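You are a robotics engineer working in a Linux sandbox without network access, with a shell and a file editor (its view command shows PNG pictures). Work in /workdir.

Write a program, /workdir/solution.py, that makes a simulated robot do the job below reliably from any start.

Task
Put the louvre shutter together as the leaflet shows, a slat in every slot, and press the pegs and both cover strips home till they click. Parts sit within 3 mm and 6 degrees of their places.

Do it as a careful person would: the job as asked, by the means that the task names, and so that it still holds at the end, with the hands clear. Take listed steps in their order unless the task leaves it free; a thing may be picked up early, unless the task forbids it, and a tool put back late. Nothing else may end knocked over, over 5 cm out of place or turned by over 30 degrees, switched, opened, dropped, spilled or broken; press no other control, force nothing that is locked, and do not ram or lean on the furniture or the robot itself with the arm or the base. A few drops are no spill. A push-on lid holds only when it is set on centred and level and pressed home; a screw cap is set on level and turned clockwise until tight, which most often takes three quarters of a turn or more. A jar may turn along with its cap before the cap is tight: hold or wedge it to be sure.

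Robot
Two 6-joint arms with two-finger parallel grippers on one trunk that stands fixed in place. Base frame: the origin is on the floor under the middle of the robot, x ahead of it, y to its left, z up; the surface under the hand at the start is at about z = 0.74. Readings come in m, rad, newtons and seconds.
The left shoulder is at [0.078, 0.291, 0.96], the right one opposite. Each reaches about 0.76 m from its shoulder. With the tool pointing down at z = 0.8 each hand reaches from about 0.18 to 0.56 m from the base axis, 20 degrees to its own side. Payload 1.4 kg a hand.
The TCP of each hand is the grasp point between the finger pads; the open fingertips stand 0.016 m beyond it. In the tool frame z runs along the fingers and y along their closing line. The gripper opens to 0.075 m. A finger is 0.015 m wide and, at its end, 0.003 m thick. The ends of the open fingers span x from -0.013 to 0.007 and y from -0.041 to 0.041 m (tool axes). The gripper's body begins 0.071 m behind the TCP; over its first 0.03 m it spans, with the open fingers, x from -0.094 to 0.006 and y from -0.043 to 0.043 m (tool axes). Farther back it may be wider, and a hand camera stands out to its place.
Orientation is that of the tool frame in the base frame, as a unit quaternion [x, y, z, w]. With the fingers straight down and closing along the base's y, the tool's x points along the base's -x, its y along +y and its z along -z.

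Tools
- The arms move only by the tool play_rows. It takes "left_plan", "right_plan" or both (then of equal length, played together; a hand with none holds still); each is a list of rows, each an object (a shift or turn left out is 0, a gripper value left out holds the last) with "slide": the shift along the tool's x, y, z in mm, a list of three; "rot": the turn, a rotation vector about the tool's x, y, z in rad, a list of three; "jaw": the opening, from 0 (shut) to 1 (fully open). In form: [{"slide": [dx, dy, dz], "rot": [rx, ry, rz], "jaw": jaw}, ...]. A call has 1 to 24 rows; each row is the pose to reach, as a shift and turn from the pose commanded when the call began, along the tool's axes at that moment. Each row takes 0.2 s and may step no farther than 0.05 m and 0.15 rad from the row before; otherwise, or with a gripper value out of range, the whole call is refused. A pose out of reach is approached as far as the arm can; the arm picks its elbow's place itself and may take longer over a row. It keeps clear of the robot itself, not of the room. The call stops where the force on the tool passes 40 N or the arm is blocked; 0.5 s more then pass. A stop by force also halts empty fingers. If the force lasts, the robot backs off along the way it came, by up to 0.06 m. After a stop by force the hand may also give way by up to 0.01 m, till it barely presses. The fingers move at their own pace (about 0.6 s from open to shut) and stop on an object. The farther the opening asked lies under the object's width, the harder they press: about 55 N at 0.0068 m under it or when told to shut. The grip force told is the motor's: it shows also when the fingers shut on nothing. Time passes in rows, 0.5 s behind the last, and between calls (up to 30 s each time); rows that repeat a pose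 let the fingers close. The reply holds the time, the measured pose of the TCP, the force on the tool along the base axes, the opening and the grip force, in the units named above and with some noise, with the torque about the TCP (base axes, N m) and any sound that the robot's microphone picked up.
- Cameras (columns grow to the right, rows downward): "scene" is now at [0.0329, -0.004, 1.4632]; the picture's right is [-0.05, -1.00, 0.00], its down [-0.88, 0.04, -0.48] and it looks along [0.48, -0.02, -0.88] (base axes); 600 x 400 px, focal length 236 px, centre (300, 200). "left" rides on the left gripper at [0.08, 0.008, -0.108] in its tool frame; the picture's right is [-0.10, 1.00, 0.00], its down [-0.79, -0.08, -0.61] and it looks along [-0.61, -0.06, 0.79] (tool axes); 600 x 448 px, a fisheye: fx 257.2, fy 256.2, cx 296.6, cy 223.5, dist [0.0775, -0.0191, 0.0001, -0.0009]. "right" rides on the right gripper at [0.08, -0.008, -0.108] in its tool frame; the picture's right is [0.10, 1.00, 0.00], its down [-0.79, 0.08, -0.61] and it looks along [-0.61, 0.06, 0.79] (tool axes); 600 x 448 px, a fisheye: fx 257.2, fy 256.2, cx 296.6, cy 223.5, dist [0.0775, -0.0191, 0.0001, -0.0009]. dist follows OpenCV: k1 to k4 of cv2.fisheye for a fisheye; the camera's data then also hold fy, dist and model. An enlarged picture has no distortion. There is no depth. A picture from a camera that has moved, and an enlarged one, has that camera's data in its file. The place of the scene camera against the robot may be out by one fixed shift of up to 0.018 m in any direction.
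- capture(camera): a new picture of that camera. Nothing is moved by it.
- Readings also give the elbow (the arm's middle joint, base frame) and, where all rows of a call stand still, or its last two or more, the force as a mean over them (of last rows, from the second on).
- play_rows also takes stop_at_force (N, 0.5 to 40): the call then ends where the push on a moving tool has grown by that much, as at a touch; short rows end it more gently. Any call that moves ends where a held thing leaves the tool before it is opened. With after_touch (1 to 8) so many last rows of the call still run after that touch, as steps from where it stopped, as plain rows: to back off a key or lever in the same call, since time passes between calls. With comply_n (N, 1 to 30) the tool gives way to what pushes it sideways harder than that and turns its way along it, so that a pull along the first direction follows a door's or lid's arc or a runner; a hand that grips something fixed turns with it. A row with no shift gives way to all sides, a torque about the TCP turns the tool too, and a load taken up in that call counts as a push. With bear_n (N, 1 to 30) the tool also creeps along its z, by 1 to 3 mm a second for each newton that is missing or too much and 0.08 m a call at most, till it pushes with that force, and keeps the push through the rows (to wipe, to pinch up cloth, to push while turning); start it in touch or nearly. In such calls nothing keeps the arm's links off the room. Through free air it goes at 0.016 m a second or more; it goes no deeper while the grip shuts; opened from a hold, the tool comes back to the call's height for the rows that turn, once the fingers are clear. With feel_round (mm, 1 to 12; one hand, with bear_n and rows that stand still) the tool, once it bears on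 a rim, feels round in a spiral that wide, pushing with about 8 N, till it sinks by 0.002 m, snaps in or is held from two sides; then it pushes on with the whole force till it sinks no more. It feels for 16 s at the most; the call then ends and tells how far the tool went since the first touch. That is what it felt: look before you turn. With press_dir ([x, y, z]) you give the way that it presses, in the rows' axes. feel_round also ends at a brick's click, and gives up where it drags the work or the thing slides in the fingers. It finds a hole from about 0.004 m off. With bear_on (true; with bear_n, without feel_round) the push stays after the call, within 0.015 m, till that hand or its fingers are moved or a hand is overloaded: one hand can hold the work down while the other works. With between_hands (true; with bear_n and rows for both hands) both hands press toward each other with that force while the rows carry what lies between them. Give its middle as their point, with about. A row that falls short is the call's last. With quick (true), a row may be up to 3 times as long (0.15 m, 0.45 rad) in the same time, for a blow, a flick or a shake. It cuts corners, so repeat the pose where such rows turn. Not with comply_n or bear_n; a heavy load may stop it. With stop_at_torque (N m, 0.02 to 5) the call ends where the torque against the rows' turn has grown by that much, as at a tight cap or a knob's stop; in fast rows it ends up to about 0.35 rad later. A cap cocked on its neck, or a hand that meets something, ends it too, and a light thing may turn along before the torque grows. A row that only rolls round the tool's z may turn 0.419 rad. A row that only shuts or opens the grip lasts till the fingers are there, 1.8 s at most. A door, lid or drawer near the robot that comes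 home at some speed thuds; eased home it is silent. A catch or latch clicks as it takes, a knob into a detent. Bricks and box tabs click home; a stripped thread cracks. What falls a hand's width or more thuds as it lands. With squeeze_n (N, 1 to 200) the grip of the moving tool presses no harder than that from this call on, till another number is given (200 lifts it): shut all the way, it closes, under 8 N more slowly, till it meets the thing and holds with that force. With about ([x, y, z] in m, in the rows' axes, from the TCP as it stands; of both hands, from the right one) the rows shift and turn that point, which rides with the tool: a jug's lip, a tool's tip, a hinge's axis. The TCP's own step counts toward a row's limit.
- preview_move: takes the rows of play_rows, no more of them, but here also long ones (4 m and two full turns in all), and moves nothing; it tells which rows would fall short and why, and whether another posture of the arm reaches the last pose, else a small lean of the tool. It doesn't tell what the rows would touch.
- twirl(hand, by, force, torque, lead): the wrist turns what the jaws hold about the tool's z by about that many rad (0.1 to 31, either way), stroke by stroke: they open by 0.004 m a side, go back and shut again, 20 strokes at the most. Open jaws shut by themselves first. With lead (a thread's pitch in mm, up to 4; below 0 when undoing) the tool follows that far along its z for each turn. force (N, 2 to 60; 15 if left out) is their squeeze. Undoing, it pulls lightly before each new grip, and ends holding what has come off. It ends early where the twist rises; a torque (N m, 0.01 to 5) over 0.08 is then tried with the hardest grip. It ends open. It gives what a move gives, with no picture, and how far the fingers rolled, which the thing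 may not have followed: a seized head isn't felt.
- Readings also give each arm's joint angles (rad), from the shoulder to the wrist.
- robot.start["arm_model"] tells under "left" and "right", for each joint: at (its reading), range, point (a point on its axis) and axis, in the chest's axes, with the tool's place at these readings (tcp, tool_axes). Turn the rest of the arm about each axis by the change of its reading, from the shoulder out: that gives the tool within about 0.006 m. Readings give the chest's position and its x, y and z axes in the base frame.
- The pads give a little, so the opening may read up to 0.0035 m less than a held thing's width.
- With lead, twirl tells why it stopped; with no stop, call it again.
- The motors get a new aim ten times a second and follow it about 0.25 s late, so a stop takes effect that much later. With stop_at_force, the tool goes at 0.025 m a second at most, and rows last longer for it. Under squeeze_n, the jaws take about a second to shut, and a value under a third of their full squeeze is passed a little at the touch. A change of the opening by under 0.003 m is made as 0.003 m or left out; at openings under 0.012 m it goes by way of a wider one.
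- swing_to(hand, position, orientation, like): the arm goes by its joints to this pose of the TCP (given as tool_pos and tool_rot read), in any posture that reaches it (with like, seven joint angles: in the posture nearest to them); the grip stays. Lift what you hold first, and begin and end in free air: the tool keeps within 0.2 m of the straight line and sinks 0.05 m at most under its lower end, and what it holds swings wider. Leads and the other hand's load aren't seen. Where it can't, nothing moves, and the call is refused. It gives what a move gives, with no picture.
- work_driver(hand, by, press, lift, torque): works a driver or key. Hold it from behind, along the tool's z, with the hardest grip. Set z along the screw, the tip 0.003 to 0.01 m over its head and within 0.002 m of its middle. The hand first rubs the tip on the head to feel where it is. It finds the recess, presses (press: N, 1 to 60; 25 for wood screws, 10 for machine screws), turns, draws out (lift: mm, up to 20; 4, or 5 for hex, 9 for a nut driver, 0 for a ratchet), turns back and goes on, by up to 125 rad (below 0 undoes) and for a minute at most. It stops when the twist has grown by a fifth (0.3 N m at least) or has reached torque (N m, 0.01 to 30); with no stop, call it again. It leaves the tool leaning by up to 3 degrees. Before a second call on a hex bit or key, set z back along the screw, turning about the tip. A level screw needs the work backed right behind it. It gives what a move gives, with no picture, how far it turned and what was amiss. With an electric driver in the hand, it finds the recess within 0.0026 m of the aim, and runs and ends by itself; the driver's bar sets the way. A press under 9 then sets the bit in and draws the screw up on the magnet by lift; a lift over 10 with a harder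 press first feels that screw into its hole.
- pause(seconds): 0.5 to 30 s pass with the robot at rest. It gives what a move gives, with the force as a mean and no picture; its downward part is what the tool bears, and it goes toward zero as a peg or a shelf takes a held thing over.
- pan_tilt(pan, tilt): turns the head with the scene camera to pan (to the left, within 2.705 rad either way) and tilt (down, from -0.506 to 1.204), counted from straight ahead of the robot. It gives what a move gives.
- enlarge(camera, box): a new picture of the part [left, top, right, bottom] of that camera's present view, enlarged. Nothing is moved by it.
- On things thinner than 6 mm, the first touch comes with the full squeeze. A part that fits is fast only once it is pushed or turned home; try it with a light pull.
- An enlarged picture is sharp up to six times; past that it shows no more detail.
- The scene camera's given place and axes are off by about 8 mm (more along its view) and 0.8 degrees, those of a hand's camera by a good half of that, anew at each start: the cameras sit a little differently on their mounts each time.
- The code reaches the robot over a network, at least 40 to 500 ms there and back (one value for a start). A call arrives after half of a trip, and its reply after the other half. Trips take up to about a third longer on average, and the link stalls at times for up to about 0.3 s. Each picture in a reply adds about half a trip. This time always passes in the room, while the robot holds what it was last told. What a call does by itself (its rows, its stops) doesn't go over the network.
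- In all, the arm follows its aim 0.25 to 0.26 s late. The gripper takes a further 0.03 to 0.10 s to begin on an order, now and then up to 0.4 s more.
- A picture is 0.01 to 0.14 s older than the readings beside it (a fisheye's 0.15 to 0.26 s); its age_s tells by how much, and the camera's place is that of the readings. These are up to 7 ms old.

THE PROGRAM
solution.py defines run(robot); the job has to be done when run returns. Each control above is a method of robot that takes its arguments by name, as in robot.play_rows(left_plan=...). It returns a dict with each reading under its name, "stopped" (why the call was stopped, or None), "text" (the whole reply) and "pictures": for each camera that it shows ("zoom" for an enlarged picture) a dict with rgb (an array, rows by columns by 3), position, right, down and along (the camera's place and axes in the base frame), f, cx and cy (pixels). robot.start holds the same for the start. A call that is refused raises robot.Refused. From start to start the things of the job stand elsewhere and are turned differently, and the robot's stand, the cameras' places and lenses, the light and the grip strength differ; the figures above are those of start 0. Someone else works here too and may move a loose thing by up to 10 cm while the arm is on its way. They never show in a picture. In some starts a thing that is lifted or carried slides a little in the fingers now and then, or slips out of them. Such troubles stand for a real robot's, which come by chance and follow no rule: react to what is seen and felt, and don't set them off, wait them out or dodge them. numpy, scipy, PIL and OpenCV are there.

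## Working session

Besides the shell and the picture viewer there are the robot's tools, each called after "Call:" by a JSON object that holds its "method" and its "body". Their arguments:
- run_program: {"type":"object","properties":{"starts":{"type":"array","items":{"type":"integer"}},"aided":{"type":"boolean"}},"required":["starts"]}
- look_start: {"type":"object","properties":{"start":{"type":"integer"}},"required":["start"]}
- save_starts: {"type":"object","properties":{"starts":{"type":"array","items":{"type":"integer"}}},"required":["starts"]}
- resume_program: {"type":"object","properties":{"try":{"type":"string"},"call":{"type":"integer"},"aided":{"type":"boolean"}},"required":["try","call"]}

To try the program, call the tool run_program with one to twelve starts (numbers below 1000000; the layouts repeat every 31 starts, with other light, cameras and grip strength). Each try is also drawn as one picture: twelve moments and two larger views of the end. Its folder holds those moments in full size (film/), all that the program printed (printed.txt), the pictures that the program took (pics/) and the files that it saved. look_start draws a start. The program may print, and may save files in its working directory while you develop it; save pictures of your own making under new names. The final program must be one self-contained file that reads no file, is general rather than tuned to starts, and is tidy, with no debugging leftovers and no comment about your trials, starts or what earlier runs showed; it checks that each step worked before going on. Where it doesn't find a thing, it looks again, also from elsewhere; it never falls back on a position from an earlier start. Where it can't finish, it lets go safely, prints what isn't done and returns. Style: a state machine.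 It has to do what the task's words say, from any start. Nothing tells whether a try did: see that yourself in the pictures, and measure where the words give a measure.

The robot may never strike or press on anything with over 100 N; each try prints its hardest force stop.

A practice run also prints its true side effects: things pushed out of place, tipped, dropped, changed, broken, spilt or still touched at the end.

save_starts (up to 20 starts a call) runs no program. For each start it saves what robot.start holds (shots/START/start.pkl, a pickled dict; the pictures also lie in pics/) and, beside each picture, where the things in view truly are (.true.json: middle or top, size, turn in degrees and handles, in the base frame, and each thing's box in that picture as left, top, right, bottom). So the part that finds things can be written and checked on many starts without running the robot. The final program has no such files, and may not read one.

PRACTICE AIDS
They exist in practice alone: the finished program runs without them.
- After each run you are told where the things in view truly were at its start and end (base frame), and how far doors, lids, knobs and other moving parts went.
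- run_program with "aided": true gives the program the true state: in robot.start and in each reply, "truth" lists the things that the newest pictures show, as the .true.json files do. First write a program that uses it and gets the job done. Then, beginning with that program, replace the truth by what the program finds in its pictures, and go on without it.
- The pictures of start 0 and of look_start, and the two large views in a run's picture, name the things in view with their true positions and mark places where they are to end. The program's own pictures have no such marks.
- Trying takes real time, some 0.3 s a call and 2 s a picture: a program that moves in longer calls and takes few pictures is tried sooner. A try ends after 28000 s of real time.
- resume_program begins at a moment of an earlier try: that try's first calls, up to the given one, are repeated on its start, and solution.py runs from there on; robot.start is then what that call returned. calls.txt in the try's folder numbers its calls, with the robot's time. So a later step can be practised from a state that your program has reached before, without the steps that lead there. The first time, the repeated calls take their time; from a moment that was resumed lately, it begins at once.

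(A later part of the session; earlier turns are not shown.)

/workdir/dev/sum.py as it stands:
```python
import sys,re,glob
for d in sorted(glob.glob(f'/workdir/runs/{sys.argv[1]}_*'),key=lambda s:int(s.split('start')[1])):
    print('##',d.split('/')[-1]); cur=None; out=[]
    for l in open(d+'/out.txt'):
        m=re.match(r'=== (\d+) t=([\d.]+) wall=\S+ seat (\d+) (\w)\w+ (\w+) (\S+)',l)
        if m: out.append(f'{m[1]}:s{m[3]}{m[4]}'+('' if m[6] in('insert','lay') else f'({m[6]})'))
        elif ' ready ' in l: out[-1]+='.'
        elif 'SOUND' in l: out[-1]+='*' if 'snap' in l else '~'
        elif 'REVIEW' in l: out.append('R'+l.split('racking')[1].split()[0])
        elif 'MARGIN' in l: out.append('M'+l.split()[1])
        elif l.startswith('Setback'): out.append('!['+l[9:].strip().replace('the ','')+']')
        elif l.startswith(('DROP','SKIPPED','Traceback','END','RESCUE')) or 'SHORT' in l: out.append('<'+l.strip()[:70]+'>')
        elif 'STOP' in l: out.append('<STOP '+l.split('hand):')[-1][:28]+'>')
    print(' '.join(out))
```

Call:
{"method": "run_program", "body": {"starts": [19,20,21,22,23,24,25,26,27,28,29,30], "aided": true}}

```text
start 19: the program ran to its end; ended at 1664 s after 473 calls; force stops 0; side effects: none; picture: runs/038_start19/film.png
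truly, at the start (base frame, m): slotted stile middle [0.344, -0.036, 0.756], turned -61.0 degrees; slotted stile middle [0.502, -0.377, 0.756], turned 12.0 degrees; tenoned rail middle [0.538, 0.024, 0.756], turned 38.0 degrees; tenoned rail middle [0.452, -0.257, 0.756], turned -64.0 degrees; louvre slat middle [0.317, 0.2, 0.768], turned 4.0 degrees; louvre slat middle [0.35, 0.202, 0.768], turned 4.0 degrees; louvre slat middle [0.383, 0.205, 0.768], turned 4.0 degrees; louvre slat middle [0.416, 0.207, 0.768], turned 4.0 degrees; louvre slat middle [0.448, 0.21, 0.768], turned 4.0 degrees; louvre slat middle [0.481, 0.212, 0.768], turned 4.0 degrees; louvre slat middle [0.514, 0.215, 0.768], turned 4.0 degrees; louvre slat middle [0.547, 0.217, 0.768], turned 4.0 degrees; louvre slat middle [0.58, 0.22, 0.768], turned 4.0 degrees; walnut peg middle [0.267, -0.264, 0.765], turned 108.0 degrees; walnut peg middle [0.277, -0.294, 0.765], turned 108.0 degrees; walnut peg middle [0.287, -0.325, 0.765], turned 108.0 degrees
truly, at the end (base frame, m): slotted stile middle [0.261, -0.051, 0.756], turned 89.0 degrees; slotted stile middle [0.418, -0.053, 0.756], turned 89.0 degrees; tenoned rail middle [0.341, 0.085, 0.756], turned 89.0 degrees; tenoned rail middle [0.337, -0.189, 0.756], turned -91.0 degrees; louvre slat middle [0.317, 0.2, 0.768], turned 4.0 degrees; louvre slat middle [0.35, 0.202, 0.768], turned 4.0 degrees; louvre slat middle [0.383, 0.205, 0.768], turned 4.0 degrees; louvre slat middle [0.416, 0.207, 0.768], turned 4.0 degrees; louvre slat middle [0.448, 0.21, 0.768], turned 4.0 degrees; louvre slat middle [0.481, 0.212, 0.768], turned 4.0 degrees; louvre slat middle [0.514, 0.215, 0.768], turned 4.0 degrees; louvre slat middle [0.547, 0.217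, 0.768], turned 4.0 degrees; louvre slat middle [0.58, 0.22, 0.768], turned 4.0 degrees; walnut peg middle [0.315, -0.254, 0.76], turned 145.0 degrees; walnut peg middle [0.263, -0.188, 0.764], turned -151.0 degrees; walnut peg middle [0.416, 0.084, 0.764], turned -71.0 degrees

start 20: the program ran to its end; ended at 1747 s after 1012 calls; force stops 0; side effects: none; picture: runs/038_start20/film.png
truly, at the start (base frame, m): slotted stile middle [0.614, -0.08, 0.756], turned 93.0 degrees; slotted stile middle [0.541, -0.395, 0.756], turned -1.0 degrees; tenoned rail middle [0.378, -0.047, 0.756], turned -2.0 degrees; tenoned rail middle [0.504, -0.301, 0.756], turned -84.0 degrees; louvre slat middle [0.309, 0.169, 0.768], turned 3.0 degrees; louvre slat middle [0.342, 0.171, 0.768], turned 3.0 degrees; louvre slat middle [0.375, 0.173, 0.768], turned 3.0 degrees; louvre slat middle [0.408, 0.174, 0.768], turned 3.0 degrees; louvre slat middle [0.441, 0.176, 0.768], turned 3.0 degrees; louvre slat middle [0.474, 0.178, 0.768], turned 3.0 degrees; louvre slat middle [0.506, 0.18, 0.768], turned 3.0 degrees; louvre slat middle [0.539, 0.181, 0.768], turned 3.0 degrees; louvre slat middle [0.572, 0.183, 0.768], turned 3.0 degrees; walnut peg middle [0.365, -0.214, 0.765], turned 85.0 degrees; walnut peg middle [0.363, -0.246, 0.765], turned 85.0 degrees; walnut peg middle [0.36, -0.278, 0.765], turned 85.0 degrees
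truly, at the end (base frame, m): slotted stile middle [0.402, -0.106, 0.756], turned 102.0 degrees; slotted stile middle [0.555, -0.073, 0.756], turned 102.0 degrees; tenoned rail middle [0.449, 0.045, 0.756], turned 102.0 degrees; tenoned rail middle [0.507, -0.223, 0.756], turned -78.0 degrees; louvre slat middle [0.458, 0.008, 0.757], turned 102.0 degrees; louvre slat middle [0.464, -0.016, 0.757], turned 102.0 degrees; louvre slat middle [0.468, -0.041, 0.757], turned 102.0 degrees; louvre slat middle [0.474, -0.065, 0.757], turned 102.0 degrees; louvre slat middle [0.479, -0.089, 0.757], turned 102.0 degrees; louvre slat middle [0.483, -0.114, 0.757], turned 102.0 degrees; louvre slat middle [0.489, -0.138, 0.757], turned -78.0 degrees; louvre slat middle [0.495, -0.163, 0.757], turned -78.0 degrees; louvre slat middle [0.499, -0.188, 0.757], turned -78.0 degrees; walnut peg middle [0.522, 0.06, 0.764], turned 59.0 degrees; walnut peg middle [0.58, -0.207, 0.764], turned -80.0 degrees; walnut peg middle [0.434, -0.239, 0.764], turned 84.0 degrees

start 21: the program ran to its end; ended at 2564 s after 930 calls; force stops 1, the hardest at 40 N; side effects: none; picture: runs/038_start21/film.png
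truly, at the start (base frame, m): slotted stile middle [0.536, 0.025, 0.756], turned 176.0 degrees; slotted stile middle [0.506, -0.471, 0.756], turned -15.0 degrees; tenoned rail middle [0.484, -0.129, 0.756], turned -169.0 degrees; tenoned rail middle [0.576, -0.277, 0.756], turned -80.0 degrees; louvre slat middle [0.408, 0.183, 0.768], turned -7.0 degrees; louvre slat middle [0.441, 0.179, 0.768], turned -7.0 degrees; louvre slat middle [0.474, 0.175, 0.768], turned -7.0 degrees; louvre slat middle [0.506, 0.171, 0.768], turned -7.0 degrees; louvre slat middle [0.539, 0.167, 0.768], turned -7.0 degrees; louvre slat middle [0.572, 0.164, 0.768], turned -7.0 degrees; louvre slat middle [0.605, 0.16, 0.768], turned -7.0 degrees; louvre slat middle [0.637, 0.156, 0.768], turned -7.0 degrees; louvre slat middle [0.67, 0.152, 0.768], turned -7.0 degrees; walnut peg middle [0.411, -0.256, 0.765], turned 96.0 degrees; walnut peg middle [0.415, -0.288, 0.765], turned 96.0 degrees; walnut peg middle [0.418, -0.32, 0.765], turned 96.0 degrees
truly, at the end (base frame, m): slotted stile middle [0.393, -0.043, 0.756], turned 90.0 degrees; slotted stile middle [0.549, -0.046, 0.756], turned 90.0 degrees; tenoned rail middle [0.472, 0.093, 0.756], turned -91.0 degrees; tenoned rail middle [0.47, -0.182, 0.756], turned -91.0 degrees; louvre slat middle [0.471, 0.055, 0.757], turned 89.0 degrees; louvre slat middle [0.471, 0.03, 0.757], turned 89.0 degrees; louvre slat middle [0.471, 0.005, 0.757], turned -91.0 degrees; louvre slat middle [0.471, -0.02, 0.757], turned -91.0 degrees; louvre slat middle [0.471, -0.045, 0.757], turned -91.0 degrees; louvre slat middle [0.47, -0.07, 0.757], turned -91.0 degrees; louvre slat middle [0.471, -0.095, 0.757], turned -91.0 degrees; louvre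 slat middle [0.471, -0.12, 0.757], turned -91.0 degrees; louvre slat middle [0.47, -0.145, 0.757], turned -91.0 degrees; walnut peg middle [0.397, 0.094, 0.764], turned 149.0 degrees; walnut peg middle [0.545, -0.183, 0.764], turned -70.0 degrees; walnut peg middle [0.546, 0.091, 0.764], turned 128.0 degrees

start 22: the program ran to its end; ended at 1113 s after 459 calls; force stops 0; side effects: none; picture: runs/038_start22/film.png
truly, at the start (base frame, m): slotted stile middle [0.463, -0.038, 0.756], turned 167.0 degrees; slotted stile middle [0.59, -0.464, 0.756], turned -13.0 degrees; tenoned rail middle [0.527, -0.266, 0.756], turned -117.0 degrees; tenoned rail middle [0.485, -0.368, 0.756], turned -89.0 degrees; louvre slat middle [0.325, 0.157, 0.768], turned 1.0 degrees; louvre slat middle [0.358, 0.158, 0.768], turned 1.0 degrees; louvre slat middle [0.391, 0.158, 0.768], turned 1.0 degrees; louvre slat middle [0.424, 0.159, 0.768], turned 1.0 degrees; louvre slat middle [0.457, 0.159, 0.768], turned 1.0 degrees; louvre slat middle [0.49, 0.16, 0.768], turned 1.0 degrees; louvre slat middle [0.523, 0.16, 0.768], turned 1.0 degrees; louvre slat middle [0.556, 0.161, 0.768], turned 1.0 degrees; louvre slat middle [0.589, 0.161, 0.768], turned 1.0 degrees; walnut peg middle [0.347, -0.261, 0.765], turned 82.0 degrees; walnut peg middle [0.343, -0.292, 0.765], turned 82.0 degrees; walnut peg middle [0.338, -0.324, 0.765], turned 82.0 degrees
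truly, at the end (base frame, m): slotted stile middle [0.363, -0.159, 0.756], turned 118.0 degrees; slotted stile middle [0.434, -0.11, 0.788], turned 119.0 degrees; tenoned rail middle [0.37, -0.003, 0.756], turned -63.0 degrees; tenoned rail middle [0.496, -0.245, 0.756], turned -63.0 degrees; louvre slat middle [0.325, 0.157, 0.768], turned 1.0 degrees; louvre slat middle [0.358, 0.158, 0.768], turned 1.0 degrees; louvre slat middle [0.391, 0.158, 0.768], turned 1.0 degrees; louvre slat middle [0.424, 0.159, 0.768], turned 1.0 degrees; louvre slat middle [0.457, 0.159, 0.768], turned 1.0 degrees; louvre slat middle [0.49, 0.16, 0.768], turned 1.0 degrees; louvre slat middle [0.523, 0.16, 0.768], turned 1.0 degrees; louvre slat middle [0.556, 0.161, 0.768], turned 1.0 degrees; louvre slat middle [0.589, 0.161, 0.768], turned 1.0 degrees; walnut peg middle [0.347, -0.261, 0.765], turned 82.0 degrees; walnut peg middle [0.343, -0.292, 0.765], turned 82.0 degrees; walnut peg middle [0.338, -0.324, 0.765], turned 82.0 degrees

start 23: the program ran to its end; ended at 1957 s after 1010 calls; force stops 0; side effects: none; picture: runs/038_start23/film.png
truly, at the start (base frame, m): slotted stile middle [0.512, -0.099, 0.756], turned 8.0 degrees; slotted stile middle [0.467, -0.365, 0.756], turned -1.0 degrees; tenoned rail middle [0.378, 0.069, 0.756], turned -30.0 degrees; tenoned rail middle [0.491, -0.242, 0.756], turned -107.0 degrees; louvre slat middle [0.374, 0.241, 0.768], turned 1.0 degrees; louvre slat middle [0.407, 0.242, 0.768], turned 1.0 degrees; louvre slat middle [0.44, 0.243, 0.768], turned 1.0 degrees; louvre slat middle [0.473, 0.243, 0.768], turned 1.0 degrees; louvre slat middle [0.506, 0.244, 0.768], turned 1.0 degrees; louvre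 slat middle [0.539, 0.244, 0.768], turned 1.0 degrees; louvre slat middle [0.572, 0.245, 0.768], turned 1.0 degrees; louvre slat middle [0.605, 0.246, 0.768], turned 1.0 degrees; louvre slat middle [0.638, 0.246, 0.768], turned 1.0 degrees; walnut peg middle [0.311, -0.181, 0.765], turned 94.0 degrees; walnut peg middle [0.313, -0.213, 0.765], turned 94.0 degrees; walnut peg middle [0.315, -0.245, 0.765], turned 94.0 degrees
truly, at the end (base frame, m): slotted stile middle [0.355, -0.12, 0.756], turned 102.0 degrees; slotted stile middle [0.509, -0.087, 0.756], turned 102.0 degrees; tenoned rail middle [0.403, 0.03, 0.756], turned -78.0 degrees; tenoned rail middle [0.461, -0.237, 0.756], turned -78.0 degrees; louvre slat middle [0.41, -0.006, 0.757], turned 102.0 degrees; louvre slat middle [0.416, -0.03, 0.757], turned 102.0 degrees; louvre slat middle [0.422, -0.054, 0.757], turned 102.0 degrees; louvre slat middle [0.427, -0.079, 0.757], turned -78.0 degrees; louvre slat middle [0.433, -0.103, 0.757], turned -78.0 degrees; louvre slat middle [0.438, -0.128, 0.757], turned -78.0 degrees; louvre slat middle [0.443, -0.152, 0.757], turned -78.0 degrees; louvre slat middle [0.447, -0.177, 0.757], turned -78.0 degrees; louvre slat middle [0.454, -0.201, 0.757], turned -78.0 degrees; walnut peg middle [0.476, 0.046, 0.764], turned 44.0 degrees; walnut peg middle [0.534, -0.221, 0.764], turned 84.0 degrees; walnut peg middle [0.388, -0.253, 0.764], turned -77.0 degrees

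start 24: the program ran to its end; ended at 811 s after 185 calls; force stops 0; side effects: none; picture: runs/038_start24/film.png
truly, at the start (base frame, m): slotted stile middle [0.558, -0.069, 0.756], turned -95.0 degrees; slotted stile middle [0.454, -0.384, 0.756], turned -9.0 degrees; tenoned rail middle [0.353, -0.002, 0.756], turned 47.0 degrees; tenoned rail middle [0.421, -0.187, 0.756], turned -56.0 degrees; louvre slat middle [0.341, 0.256, 0.768], turned -3.0 degrees; louvre slat middle [0.373, 0.254, 0.768], turned -3.0 degrees; louvre slat middle [0.406, 0.252, 0.768], turned -3.0 degrees; louvre slat middle [0.439, 0.251, 0.768], turned -3.0 degrees; louvre slat middle [0.472, 0.249, 0.768], turned -3.0 degrees; louvre slat middle [0.505, 0.247, 0.768], turned -3.0 degrees; louvre slat middle [0.538, 0.245, 0.768], turned -3.0 degrees; louvre slat middle [0.571, 0.244, 0.768], turned -3.0 degrees; louvre slat middle [0.604, 0.242, 0.768], turned -3.0 degrees; walnut peg middle [0.266, -0.2, 0.765], turned 88.0 degrees; walnut peg middle [0.265, -0.232, 0.765], turned 88.0 degrees; walnut peg middle [0.264, -0.264, 0.765], turned 88.0 degrees
truly, at the end (base frame, m): slotted stile middle [0.292, -0.141, 0.769], turned 102.0 degrees; slotted stile middle [0.454, -0.384, 0.756], turned -8.0 degrees; tenoned rail middle [0.355, -0.172, 0.756], turned -173.0 degrees; tenoned rail middle [0.51, -0.312, 0.756], turned -90.0 degrees; louvre slat middle [0.341, 0.256, 0.768], turned -3.0 degrees; louvre slat middle [0.373, 0.254, 0.768], turned -3.0 degrees; louvre slat middle [0.406, 0.252, 0.768], turned -3.0 degrees; louvre slat middle [0.439, 0.251, 0.768], turned -3.0 degrees; louvre slat middle [0.472, 0.249, 0.768], turned -3.0 degrees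; louvre slat middle [0.505, 0.247, 0.768], turned -3.0 degrees; louvre slat middle [0.538, 0.245, 0.768], turned -3.0 degrees; louvre slat middle [0.571, 0.244, 0.768], turned -3.0 degrees; louvre slat middle [0.604, 0.242, 0.768], turned -3.0 degrees; walnut peg middle [0.373, -0.282, 0.766], turned 15.0 degrees; walnut peg middle [0.344, -0.298, 0.765], turned 29.0 degrees; walnut peg middle [0.316, -0.313, 0.765], turned 29.0 degrees

start 25: the program ran to its end; ended at 1553 s after 939 calls; force stops 0; side effects: none; picture: runs/038_start25/film.png
truly, at the start (base frame, m): slotted stile middle [0.61, -0.101, 0.756], turned 57.0 degrees; slotted stile middle [0.662, -0.444, 0.756], turned 5.0 degrees; tenoned rail middle [0.616, -0.356, 0.756], turned -90.0 degrees; tenoned rail middle [0.462, -0.021, 0.756], turned -175.0 degrees; louvre slat middle [0.367, 0.158, 0.768], turned -4.0 degrees; louvre slat middle [0.4, 0.156, 0.768], turned -4.0 degrees; louvre slat middle [0.433, 0.154, 0.768], turned -4.0 degrees; louvre slat middle [0.465, 0.152, 0.768], turned -4.0 degrees; louvre slat middle [0.498, 0.15, 0.768], turned -4.0 degrees; louvre slat middle [0.531, 0.148, 0.768], turned -4.0 degrees; louvre slat middle [0.564, 0.145, 0.768], turned -4.0 degrees; louvre slat middle [0.597, 0.143, 0.768], turned -4.0 degrees; louvre slat middle [0.63, 0.141, 0.768], turned -4.0 degrees; walnut peg middle [0.4, -0.313, 0.765], turned 108.0 degrees; walnut peg middle [0.41, -0.343, 0.765], turned 108.0 degrees; walnut peg middle [0.42, -0.373, 0.765], turned 108.0 degrees
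truly, at the end (base frame, m): slotted stile middle [0.362, -0.131, 0.756], turned 91.0 degrees; slotted stile middle [0.519, -0.128, 0.756], turned 91.0 degrees; tenoned rail middle [0.443, -0.266, 0.756], turned -89.0 degrees; tenoned rail middle [0.438, 0.008, 0.756], turned -89.0 degrees; louvre slat middle [0.439, -0.03, 0.757], turned 91.0 degrees; louvre slat middle [0.439, -0.055, 0.757], turned 91.0 degrees; louvre slat middle [0.439, -0.08, 0.757], turned 91.0 degrees; louvre slat middle [0.44, -0.105, 0.757], turned 91.0 degrees; louvre slat middle [0.44, -0.13, 0.757], turned -89.0 degrees; louvre slat middle [0.441, -0.155, 0.757], turned -89.0 degrees; louvre slat middle [0.44, -0.18, 0.757], turned -89.0 degrees; louvre slat middle [0.441, -0.205, 0.757], turned 91.0 degrees; louvre slat middle [0.442, -0.23, 0.757], turned 91.0 degrees; walnut peg middle [0.364, 0.006, 0.764], turned -30.0 degrees; walnut peg middle [0.513, 0.009, 0.764], turned -168.0 degrees; walnut peg middle [0.368, -0.268, 0.764], turned 131.0 degrees

start 26: the program ran to its end; ended at 502 s after 192 calls; force stops 0; side effects: none; picture: runs/038_start26/film.png
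truly, at the start (base frame, m): slotted stile middle [0.428, 0.013, 0.756], turned 74.0 degrees; slotted stile middle [0.5, -0.366, 0.756], turned 4.0 degrees; tenoned rail middle [0.608, -0.033, 0.756], turned 106.0 degrees; tenoned rail middle [0.599, -0.247, 0.756], turned -78.0 degrees; louvre slat middle [0.432, 0.252, 0.768], turned 8.0 degrees; louvre slat middle [0.465, 0.257, 0.768], turned 8.0 degrees; louvre slat middle [0.497, 0.261, 0.768], turned 8.0 degrees; louvre slat middle [0.53, 0.266, 0.768], turned 8.0 degrees; louvre slat middle [0.563, 0.271, 0.768], turned 8.0 degrees; louvre slat middle [0.595, 0.276, 0.768], turned 8.0 degrees; louvre slat middle [0.628, 0.281, 0.768], turned 8.0 degrees; louvre slat middle [0.661, 0.286, 0.768], turned 8.0 degrees; louvre slat middle [0.693, 0.291, 0.768], turned 8.0 degrees; walnut peg middle [0.368, -0.195, 0.765], turned 113.0 degrees; walnut peg middle [0.381, -0.224, 0.765], turned 113.0 degrees; walnut peg middle [0.394, -0.254, 0.765], turned 113.0 degrees
truly, at the end (base frame, m): slotted stile middle [0.366, 0.007, 0.756], turned 91.0 degrees; slotted stile middle [0.5, -0.366, 0.756], turned 4.0 degrees; tenoned rail middle [0.441, 0.146, 0.756], turned 92.0 degrees; tenoned rail middle [0.599, -0.247, 0.756], turned -78.0 degrees; louvre slat middle [0.432, 0.252, 0.768], turned 8.0 degrees; louvre slat middle [0.465, 0.257, 0.768], turned 8.0 degrees; louvre slat middle [0.497, 0.261, 0.768], turned 8.0 degrees; louvre slat middle [0.53, 0.266, 0.768], turned 8.0 degrees; louvre slat middle [0.563, 0.271, 0.768], turned 8.0 degrees; louvre slat middle [0.595, 0.276, 0.768], turned 8.0 degrees; louvre slat middle [0.628, 0.281, 0.768], turned 8.0 degrees; louvre slat middle [0.661, 0.286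, 0.768], turned 8.0 degrees; louvre slat middle [0.693, 0.291, 0.768], turned 8.0 degrees; walnut peg middle [0.368, -0.195, 0.765], turned 113.0 degrees; walnut peg middle [0.381, -0.224, 0.765], turned 113.0 degrees; walnut peg middle [0.394, -0.254, 0.765], turned 113.0 degrees

start 27: the program ran to its end; ended at 2277 s after 1193 calls; force stops 0; side effects: lv slat is still touched; picture: runs/038_start27/film.png
truly, at the start (base frame, m): slotted stile middle [0.642, -0.116, 0.756], turned -100.0 degrees; slotted stile middle [0.616, -0.384, 0.756], turned 179.0 degrees; tenoned rail middle [0.485, -0.067, 0.756], turned 142.0 degrees; tenoned rail middle [0.58, -0.313, 0.756], turned -85.0 degrees; louvre slat middle [0.406, 0.179, 0.768], turned -6.0 degrees; louvre slat middle [0.439, 0.176, 0.768], turned -6.0 degrees; louvre slat middle [0.472, 0.172, 0.768], turned -6.0 degrees; louvre slat middle [0.505, 0.169, 0.768], turned -6.0 degrees; louvre slat middle [0.538, 0.166, 0.768], turned -6.0 degrees; louvre slat middle [0.57, 0.162, 0.768], turned -6.0 degrees; louvre slat middle [0.603, 0.159, 0.768], turned -6.0 degrees; louvre slat middle [0.636, 0.156, 0.768], turned -6.0 degrees; louvre slat middle [0.669, 0.153, 0.768], turned -6.0 degrees; walnut peg middle [0.377, -0.221, 0.765], turned 96.0 degrees; walnut peg middle [0.381, -0.253, 0.765], turned 96.0 degrees; walnut peg middle [0.385, -0.284, 0.765], turned 96.0 degrees
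truly, at the end (base frame, m): slotted stile middle [0.425, -0.153, 0.756], turned 114.0 degrees; slotted stile middle [0.569, -0.09, 0.756], turned 114.0 degrees; tenoned rail middle [0.441, 0.004, 0.756], turned 114.0 degrees; tenoned rail middle [0.553, -0.246, 0.756], turned -66.0 degrees; louvre slat middle [0.132, -0.402, 0.981], turned 120.0 degrees; louvre slat middle [0.467, -0.052, 0.757], turned 114.0 degrees; louvre slat middle [0.478, -0.075, 0.757], turned -66.0 degrees; louvre slat middle [0.487, -0.098, 0.757], turned -66.0 degrees; louvre slat middle [0.497, -0.121, 0.757], turned -66.0 degrees; louvre slat middle [0.508, -0.144, 0.757], turned -66.0 degrees; louvre slat middle [0.517, -0.167, 0.757], turned 114.0 degrees; louvre slat middle [0.528, -0.19, 0.757], turned 114.0 degrees; louvre slat middle [0.538, -0.213, 0.757], turned 114.0 degrees; walnut peg middle [0.373, -0.026, 0.764], turned -46.0 degrees; walnut peg middle [0.621, -0.216, 0.764], turned 92.0 degrees; walnut peg middle [0.484, -0.276, 0.764], turned 93.0 degrees

start 28: the program ran to its end; ended at 1794 s after 992 calls; force stops 0; side effects: none; picture: runs/038_start28/film.png
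truly, at the start (base frame, m): slotted stile middle [0.551, -0.115, 0.756], turned -91.0 degrees; slotted stile middle [0.414, -0.383, 0.756], turned -2.0 degrees; tenoned rail middle [0.335, -0.451, 0.756], turned 89.0 degrees; tenoned rail middle [0.452, -0.027, 0.756], turned 5.0 degrees; louvre slat middle [0.329, 0.197, 0.768], turned -2.0 degrees; louvre slat middle [0.362, 0.196, 0.768], turned -2.0 degrees; louvre slat middle [0.395, 0.195, 0.768], turned -2.0 degrees; louvre slat middle [0.428, 0.194, 0.768], turned -2.0 degrees; louvre slat middle [0.461, 0.193, 0.768], turned -2.0 degrees; louvre slat middle [0.494, 0.192, 0.768], turned -2.0 degrees; louvre slat middle [0.527, 0.191, 0.768], turned -2.0 degrees; louvre slat middle [0.56, 0.19, 0.768], turned -2.0 degrees; louvre slat middle [0.593, 0.19, 0.768], turned -2.0 degrees; walnut peg middle [0.413, -0.182, 0.765], turned 97.0 degrees; walnut peg middle [0.417, -0.214, 0.765], turned 97.0 degrees; walnut peg middle [0.42, -0.245, 0.765], turned 97.0 degrees
truly, at the end (base frame, m): slotted stile middle [0.436, -0.151, 0.756], turned 152.0 degrees; slotted stile middle [0.509, -0.012, 0.756], turned 152.0 degrees; tenoned rail middle [0.594, -0.145, 0.756], turned 152.0 degrees; tenoned rail middle [0.351, -0.018, 0.756], turned -28.0 degrees; louvre slat middle [0.385, -0.035, 0.757], turned -28.0 degrees; louvre slat middle [0.407, -0.047, 0.757], turned -28.0 degrees; louvre slat middle [0.429, -0.058, 0.757], turned -28.0 degrees; louvre slat middle [0.451, -0.07, 0.757], turned -28.0 degrees; louvre slat middle [0.473, -0.082, 0.757], turned -28.0 degrees; louvre slat middle [0.495, -0.093, 0.757], turned -28.0 degrees; louvre slat middle [0.518, -0.105, 0.757], turned 152.0 degrees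; louvre slat middle [0.54, -0.116, 0.757], turned 152.0 degrees; louvre slat middle [0.562, -0.128, 0.757], turned 152.0 degrees; walnut peg middle [0.56, -0.211, 0.764], turned -87.0 degrees; walnut peg middle [0.629, -0.079, 0.764], turned 53.0 degrees; walnut peg middle [0.386, 0.048, 0.764], turned -28.0 degrees

start 29: the program ran to its end; ended at 1207 s after 742 calls; force stops 0; side effects: none; picture: runs/038_start29/film.png
truly, at the start (base frame, m): slotted stile middle [0.496, -0.057, 0.756], turned -99.0 degrees; slotted stile middle [0.595, -0.287, 0.756], turned -171.0 degrees; tenoned rail middle [0.379, -0.116, 0.756], turned 5.0 degrees; tenoned rail middle [0.285, -0.07, 0.756], turned 18.0 degrees; louvre slat middle [0.328, 0.281, 0.768], turned -17.0 degrees; louvre slat middle [0.36, 0.271, 0.768], turned -17.0 degrees; louvre slat middle [0.391, 0.261, 0.768], turned -17.0 degrees; louvre slat middle [0.423, 0.252, 0.768], turned -17.0 degrees; louvre slat middle [0.454, 0.242, 0.768], turned -17.0 degrees; louvre slat middle [0.486, 0.232, 0.768], turned -17.0 degrees; louvre slat middle [0.518, 0.223, 0.768], turned -17.0 degrees; louvre slat middle [0.549, 0.213, 0.768], turned -17.0 degrees; louvre slat middle [0.581, 0.203, 0.768], turned -17.0 degrees; walnut peg middle [0.357, -0.26, 0.765], turned 93.0 degrees; walnut peg middle [0.359, -0.292, 0.765], turned 93.0 degrees; walnut peg middle [0.36, -0.324, 0.765], turned 93.0 degrees
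truly, at the end (base frame, m): slotted stile middle [0.284, -0.063, 0.756], turned 90.0 degrees; slotted stile middle [0.441, -0.061, 0.756], turned 90.0 degrees; tenoned rail middle [0.362, 0.075, 0.756], turned 91.0 degrees; tenoned rail middle [0.364, -0.199, 0.756], turned -89.0 degrees; louvre slat middle [0.361, 0.038, 0.757], turned -89.0 degrees; louvre slat middle [0.362, 0.013, 0.757], turned -89.0 degrees; louvre slat middle [0.362, -0.012, 0.757], turned -89.0 degrees; louvre slat middle [0.363, -0.037, 0.757], turned -89.0 degrees; louvre slat middle [0.362, -0.062, 0.757], turned -89.0 degrees; louvre slat middle [0.364, -0.087, 0.757], turned 91.0 degrees; louvre slat middle [0.362, -0.112, 0.757], turned 91.0 degrees; louvre slat middle [0.362, -0.137, 0.757], turned 91.0 degrees; louvre slat middle [0.363, -0.162, 0.757], turned 91.0 degrees; walnut peg middle [0.288, 0.074, 0.764], turned -29.0 degrees; walnut peg middle [0.289, -0.2, 0.764], turned -69.0 degrees; walnut peg middle [0.437, 0.076, 0.764], turned -148.0 degrees

start 30: the program ran to its end; ended at 1446 s after 787 calls; force stops 0; side effects: none; picture: runs/038_start30/film.png
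truly, at the start (base frame, m): slotted stile middle [0.529, -0.083, 0.756], turned -93.0 degrees; slotted stile middle [0.519, -0.371, 0.756], turned 6.0 degrees; tenoned rail middle [0.394, 0.019, 0.756], turned -81.0 degrees; tenoned rail middle [0.482, -0.444, 0.756], turned -88.0 degrees; louvre slat middle [0.338, 0.172, 0.768], turned -3.0 degrees; louvre slat middle [0.371, 0.17, 0.768], turned -3.0 degrees; louvre slat middle [0.404, 0.169, 0.768], turned -3.0 degrees; louvre slat middle [0.437, 0.167, 0.768], turned -3.0 degrees; louvre slat middle [0.47, 0.165, 0.768], turned -3.0 degrees; louvre slat middle [0.502, 0.164, 0.768], turned -3.0 degrees; louvre slat middle [0.535, 0.162, 0.768], turned -3.0 degrees; louvre slat middle [0.568, 0.16, 0.768], turned -3.0 degrees; louvre slat middle [0.601, 0.159, 0.768], turned -3.0 degrees; walnut peg middle [0.423, -0.195, 0.765], turned 62.0 degrees; walnut peg middle [0.408, -0.223, 0.765], turned 62.0 degrees; walnut peg middle [0.393, -0.252, 0.765], turned 62.0 degrees
truly, at the end (base frame, m): slotted stile middle [0.462, -0.149, 0.756], turned 172.0 degrees; slotted stile middle [0.484, 0.006, 0.756], turned 172.0 degrees; tenoned rail middle [0.337, -0.052, 0.756], turned 172.0 degrees; tenoned rail middle [0.609, -0.092, 0.756], turned -8.0 degrees; louvre slat middle [0.374, -0.057, 0.757], turned -8.0 degrees; louvre slat middle [0.399, -0.061, 0.757], turned -8.0 degrees; louvre slat middle [0.424, -0.065, 0.757], turned -8.0 degrees; louvre slat middle [0.449, -0.069, 0.757], turned -8.0 degrees; louvre slat middle [0.473, -0.072, 0.757], turned -8.0 degrees; louvre slat middle [0.498, -0.076, 0.757], turned 172.0 degrees; louvre slat middle [0.523, -0.079, 0.757], turned 172.0 degrees;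 louvre slat middle [0.548, -0.083, 0.757], turned 172.0 degrees; louvre slat middle [0.572, -0.086, 0.757], turned 172.0 degrees; walnut peg middle [0.619, -0.018, 0.764], turned 17.0 degrees; walnut peg middle [0.598, -0.165, 0.764], turned -90.0 degrees; walnut peg middle [0.348, 0.022, 0.764], turned -74.0 degrees
```

```bash
cd /workdir; python3 dev/sum.py 038; grep -H "^wall\|^Not done\|^The shutter" runs/038_*/out.txt
```

```text
## 038_start19
18:s0r 34:s1l <[50] SHORT ["arm can: row 7 (row 7: the arm would meet the robot's bod>. 70:s2r <[85] SHORT ["rm can: row 5 (row 5: the arm would meet the robot's body>. 106:s3r..... 183:s4r.* 209:s5r...* 238:s6r...* 263:s7r ![forced drop] <DROP peg [ 300.5 -264.5  804.1]> 296:s7r ![peg is not where it was expected] M-8.0 ![no hand can bring a peg to its place] M-8.0 ![no hand can bring a peg to its place] M-8.0 ![no hand can bring a peg to its place] M-8.0 ![no hand can bring a peg to its place] M-8.0 ![no hand can bring a peg to its place] M-8.0 ![no hand can bring a peg to its place] <END [1, 1, 1, 1, 1, 1, 1, 0, 0, 0, 0, 0, 0, 0, 0, 0, 0, 0, 0]>
## 038_start20
18:s0r(lay!) 33:s0r 49:s1l. 85:s2r. 120:s3r(lay!) 136:s3l. 175:s4r..* 199:s5r....* 226:s6r.................. ![peg does not enter its seat] 318:s6r..* 336:s7r...* 364:s8l.... 391:s9l....... 444:s9l(tamp) 452:s10l. 471:s10l(tamp) 479:s11l............. 567:s11l(tamp) 575:s12l.. 605:s12l(tamp) 613:s13l.......... 687:s14l.... 734:s14l(tamp) 742:s15l........ ![slat does not enter its seat] 825:s15l. 841:s15l(tamp) 849:s16l.. 880:s16l(tamp) R2.7 890:s17r(square) R0.8 905:s17l. 923:s17r(tamp)* 934:s18l.......... 997:s18r(tamp)* R0.7 <END [1, 1, 1, 1, 1, 1, 1, 1, 1, 1, 1, 1, 1, 1, 1, 1, 1, 1, 1]>
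## 038_start21
18:s0l 33:s1l. 68:s2r.. 107:s3r. 144:s4r...* 177:s5r............* <STOP  the arm was blocked; the co> 232:s6r..* 257:s7r....* 284:s8l(draw) 296:s8l... 321:s8l(tamp) 329:s9l... 353:s9l(tamp) 361:s10l.. 383:s10l(tamp) 391:s11l(draw) 402:s11l.. 424:s12l.. 445:s12l(tamp) 453:s13l.. 481:s13l(tamp) 489:s14l.... 527:s15l..... 567:s16l...... 608:s16l(tamp) R0.3 618:s17l...... 656:s17r(tamp)* 667:s18l ![forced drop] <DROP strip [587.6 120.9 862.8]> 690:s18l.... 717:s18r(tamp) 729:s18r(tamp) ![strip does not go home] M-8.0 ![no hand can bring a strip to its place] M-8.0 ![no hand can bring a strip to its place] M-8.0 837:s18r(drag) <STOP  the force on the tool passe> ![right hand was stopped on its way] M-8.0 M-8.0 882:s2r(mend) ![rail is not in fingers] <END [1, 1, 0, 0, 1, 1, 1, 1, 1, 1, 1, 1, 1, 1, 1, 1, 1, 1, 0]>
## 038_start22
M0.0 18:s0r 34:s1r ![rail is not where it was expected] 41:s0r ![stile is not where it was expected] M0.0 48:s0r ![stile is not where it was expected] M0.0 55:s0r ![stile is not where it was expected] M0.0 62:s0r ![stile is not where it was expected] M0.0 69:s0r ![stile is not where it was expected] M0.0 78:s0r ![stile is not where it was expected] M0.0 85:s0l 100:s1r. 124:s2r(drag) 135:s1l(mend) 223:s2r. 258:s3r(lay!) 275:s3r(drag) ![frame is not where it was] 293:s1l(mend) 377:s2r(mend) 401:s3l ![stile is not where it was expected] 411:s3l ![stile is not where it was expected] 420:s3l ![stile is not where it was expected] 429:s3l ![stile is not where it was expected] 438:s3l ![stile is not where it was expected] 447:s3l ![stile is not where it was expected] 456:s3l ![stile is not where it was expected] <END [1, 1, 1, 0, 0, 0, 0, 0, 0, 0, 0, 0, 0, 0, 0, 0, 0, 0, 0]>
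## 038_start23
![not found: strip, strip] 57:s0l(lay!) 72:s0r 89:s1l. 125:s2r ![rail is not where it was expected] 134:s2r. 168:s3r. 204:s4r..* 228:s5r..* 255:s6r....* 285:s7r...* 312:s8l(draw) 324:s8l.... 358:s9l....... 417:s9l(tamp) 425:s10l(draw) 437:s10l... 461:s10l(tamp) 469:s11l.... 516:s11l(tamp) 524:s12l......... 594:s12l(tamp) 602:s13l...... 667:s13l(tamp) 675:s14l.... 722:s14l(tamp) 730:s15l.. 751:s15l(tamp) 759:s16l ![forced drop] <DROP slat [383.8 116.7 838.5]> 779:s16r ![slat is not in fingers] <DROP slat [418.1 131.5 771. ]> 802:s16r. 822:s16l(tamp) R2.4 835:s17r(square) R0.3 853:s17r ![fingers do not get round strip] R0.2 872:s17r ![fingers do not get round strip] R0.2 893:s17r ![fingers do not get round strip] R0.2 914:s17r ![fingers do not get round strip] R0.1 933:s17r ![strip is not where it was expected] R0.1 950:s17l ![fingers do not get round strip] R0.2 976:s17l ![fingers do not get round strip] R0.2 1002:s17l ![strip is not in fingers] <DROP strip [579.8  86.9 778.2]> <END [1, 1, 1, 1, 1, 1, 1, 1, 1, 1, 1, 1, 1, 1, 1, 1, 1, 0, 0]>
## 038_start24
18:s0r(lay!) 33:s0r ![stile is not where it was expected] ![not found: stile] 84:s0r ![stile is not where it was expected] ![not found: stile] ![not found: stile] 147:s0l ![stile is not where it was expected] 154:s0l ![stile is not where it was expected] ![not found: stile] <END [0, 0, 0, 0, 0, 0, 0, 0, 0, 0, 0, 0, 0, 0, 0, 0, 0, 0, 0]>
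## 038_start25
18:s0r 34:s1l.... 82:s2r. 118:s3r.. 167:s4r.* 192:s5r....* 227:s6r...* 252:s7r...* 280:s8l(draw) 292:s8l.. 319:s8r(tamp) 328:s9l......... 386:s10l(draw) 397:s10l.. 419:s11l.. 444:s11l(tamp) 453:s12l......... 529:s13l..... 563:s14l... 586:s15l. 605:s16l.... 642:s16l(tamp) R1.0 652:s17l... 673:s17r(tamp)* 683:s18l ![forced drop] <DROP strip [623.9 168.3 841.7]> 705:s18l.... 732:s18r(tamp) ![strip does not go home] 751:s18r ![strip is not where it was expected] M-8.0 766:s18r(drag) ![fingers do not get round stile] 791:s18r................. ![strip does not enter its seat] 911:s18r.... 928:s18r(tamp)* R0.7 <END [1, 1, 1, 1, 1, 1, 1, 1, 1, 1, 1, 1, 1, 1, 1, 1, 1, 1, 1]>
## 038_start26
![right camera does not find bars] ![right camera does not find bars] ![right camera does not find bars] 56:s0r ![stile is not where it was expected] 78:s0r 94:s1l. 132:s2r ![rail is not where it was expected] 141:s2r ![rail is not where it was expected] 149:s2r ![rail is not where it was expected] 157:s2r ![rail is not where it was expected] 165:s2r ![rail is not where it was expected] 173:s2r ![rail is not where it was expected] 181:s2r ![rail is not where it was expected] 189:s2r ![rail is not where it was expected] <END [1, 1, 0, 0, 0, 0, 0, 0, 0, 0, 0, 0, 0, 0, 0, 0, 0, 0, 0]>
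## 038_start27
18:s0r(lay!) 34:s0r 51:s1r.. 80:s2r. 115:s3r(lay!) 131:s3l. 218:s4r.* 243:s5r... 270:s5l(mend) 356:s5l(tamp)* 367:s6r....* 397:s7r.* 421:s8l(draw) 434:s8l......... ![slat does not enter its seat] 520:s8l. 537:s8r(tamp) 547:s9l. 568:s10l. 593:s10r(tamp) 603:s11l(draw) 616:s11l... 656:s12l... 679:s13l...... 730:s14l. 751:s15l.... 799:s16l ![forced drop] <DROP slat [395.4  93.2 833.5]> 820:s16r......... ![slat does not enter its seat] 899:s16r........... ![slat does not enter its seat] 973:s16r........ ![slat does not enter its seat] 1041:s16r........... ![slat does not enter its seat] 1117:s16r........... ![slat does not enter its seat] <END [1, 1, 1, 1, 1, 1, 1, 1, 1, 1, 1, 1, 1, 1, 1, 1, 0, 0, 0]>
## 038_start28
18:s0r(lay!) 34:s0r 50:s1l. 88:s2r. 124:s3r... 171:s4r.* 195:s5r...* 224:s6r....* 255:s7r(drag) 266:s7r.* 290:s8l...... 340:s8r(tamp) 350:s9l....... 410:s9l(tamp) 418:s10l. 439:s10l(tamp) 447:s11l...... 501:s11l(tamp) 511:s12l.. 542:s12l(tamp) 550:s13l. 571:s14l.... 622:s14l(tamp) 632:s15l.... 682:s15l(tamp) 692:s16l.. 721:s16l(tamp) R2.8 733:s17r(square) R-1.8 753:s17r(square) R-0.1 772:s17l....... 842:s17r(tamp)* 852:s18l ![forced drop] <DROP strip [520.   15.9 823.3]> 876:s18l ![strip is not in fingers] <DROP strip [544.6  47.7 777.7]> 893:s18l ![strip is not where it was expected] 908:s18l ![strip is not where it was expected] 923:s18l ![strip is not where it was expected] 943:s18l ![fingers do not get round strip] 966:s18l ![strip is not where it was expected] 989:s18l ![strip is not where it was expected] <END [1, 1, 1, 1, 1, 1, 1, 1, 1, 1, 1, 1, 1, 1, 1, 1, 1, 1, 0]>
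## 038_start29
18:s0r(lay!) 34:s0l 51:s1l. 85:s2r. 120:s3r(lay!) 136:s3r.. 182:s4r.* 207:s5r.* 230:s6r......* 265:s7r...* 295:s8l................ ![slat does not enter its seat] 396:s8l.. 410:s9l. 432:s10l... 470:s11l.. 493:s11l(tamp) 501:s12l... 537:s13l. 556:s14l.. 581:s15l......... 644:s16l. 663:s16l(tamp) R1.3 673:s17l.... 697:s17r(tamp)* 707:s18l... 730:s18r(tamp)* R1.4 <END [1, 1, 1, 1, 1, 1, 1, 1, 1, 1, 1, 1, 1, 1, 1, 1, 1, 1, 1]>
## 038_start30
18:s0r 34:s1l. 69:s2r. 105:s3r(lay!) 121:s3l.. 161:s4r..* 187:s5r..........* 238:s6r.* 259:s7r.* <STOP  the arm was blocked; the co> 283:s8l.. 310:s8r(tamp) 320:s9l. 345:s9r(tamp) 355:s10l. 377:s10r(tamp) 387:s11l.......... 464:s11r(tamp) 474:s12l..... 528:s12r(tamp) 538:s13l... 573:s13r(tamp) 583:s14l..... 636:s14r(tamp) 646:s15l..... 691:s15r(tamp) 700:s16l. 719:s16r(tamp) R0.7 730:s17l. 748:s17r(tamp)* 758:s18l. 776:s18l(tamp)* R0.9 <END [1, 1, 1, 1, 1, 1, 1, 1, 1, 1, 1, 1, 1, 1, 1, 1, 1, 1, 1]>
runs/038_start19/out.txt:Not done: 1 x peg, 9 x slat, 2 x strip
runs/038_start19/out.txt:wall calls/pics [1517.  379.] cpu 939
runs/038_start20/out.txt:The shutter is together.
runs/038_start20/out.txt:wall calls/pics [2393.  711.] cpu 190
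runs/038_start21/out.txt:wall calls/pics [2715.  609.] cpu 1182
runs/038_start22/out.txt:Not done: 1 x stile, 4 x peg, 9 x slat, 2 x strip
runs/038_start22/out.txt:wall calls/pics [1194.  357.] cpu 924
runs/038_start23/out.txt:Not done: 2 x strip
runs/038_start23/out.txt:wall calls/pics [2284.  684.] cpu 461
runs/038_start24/out.txt:Not done: 2 x stile, 2 x rail, 4 x peg, 9 x slat, 2 x strip
runs/038_start24/out.txt:wall calls/pics [621. 193.] cpu 475
runs/038_start25/out.txt:The shutter is together.
runs/038_start25/out.txt:wall calls/pics [2200.  606.] cpu 293
runs/038_start26/out.txt:Not done: 1 x rail, 1 x stile, 4 x peg, 9 x slat, 2 x strip
runs/038_start26/out.txt:wall calls/pics [402. 224.] cpu 151
runs/038_start27/out.txt:wall calls/pics [3218.  911.] cpu 251
runs/038_start28/out.txt:Not done: 1 x strip
runs/038_start28/out.txt:wall calls/pics [2413.  593.] cpu 380
runs/038_start29/out.txt:The shutter is together.
runs/038_start29/out.txt:wall calls/pics [1704.  468.] cpu 158
runs/038_start30/out.txt:The shutter is together.
runs/038_start30/out.txt:wall calls/pics [1957.  504.] cpu 141
```

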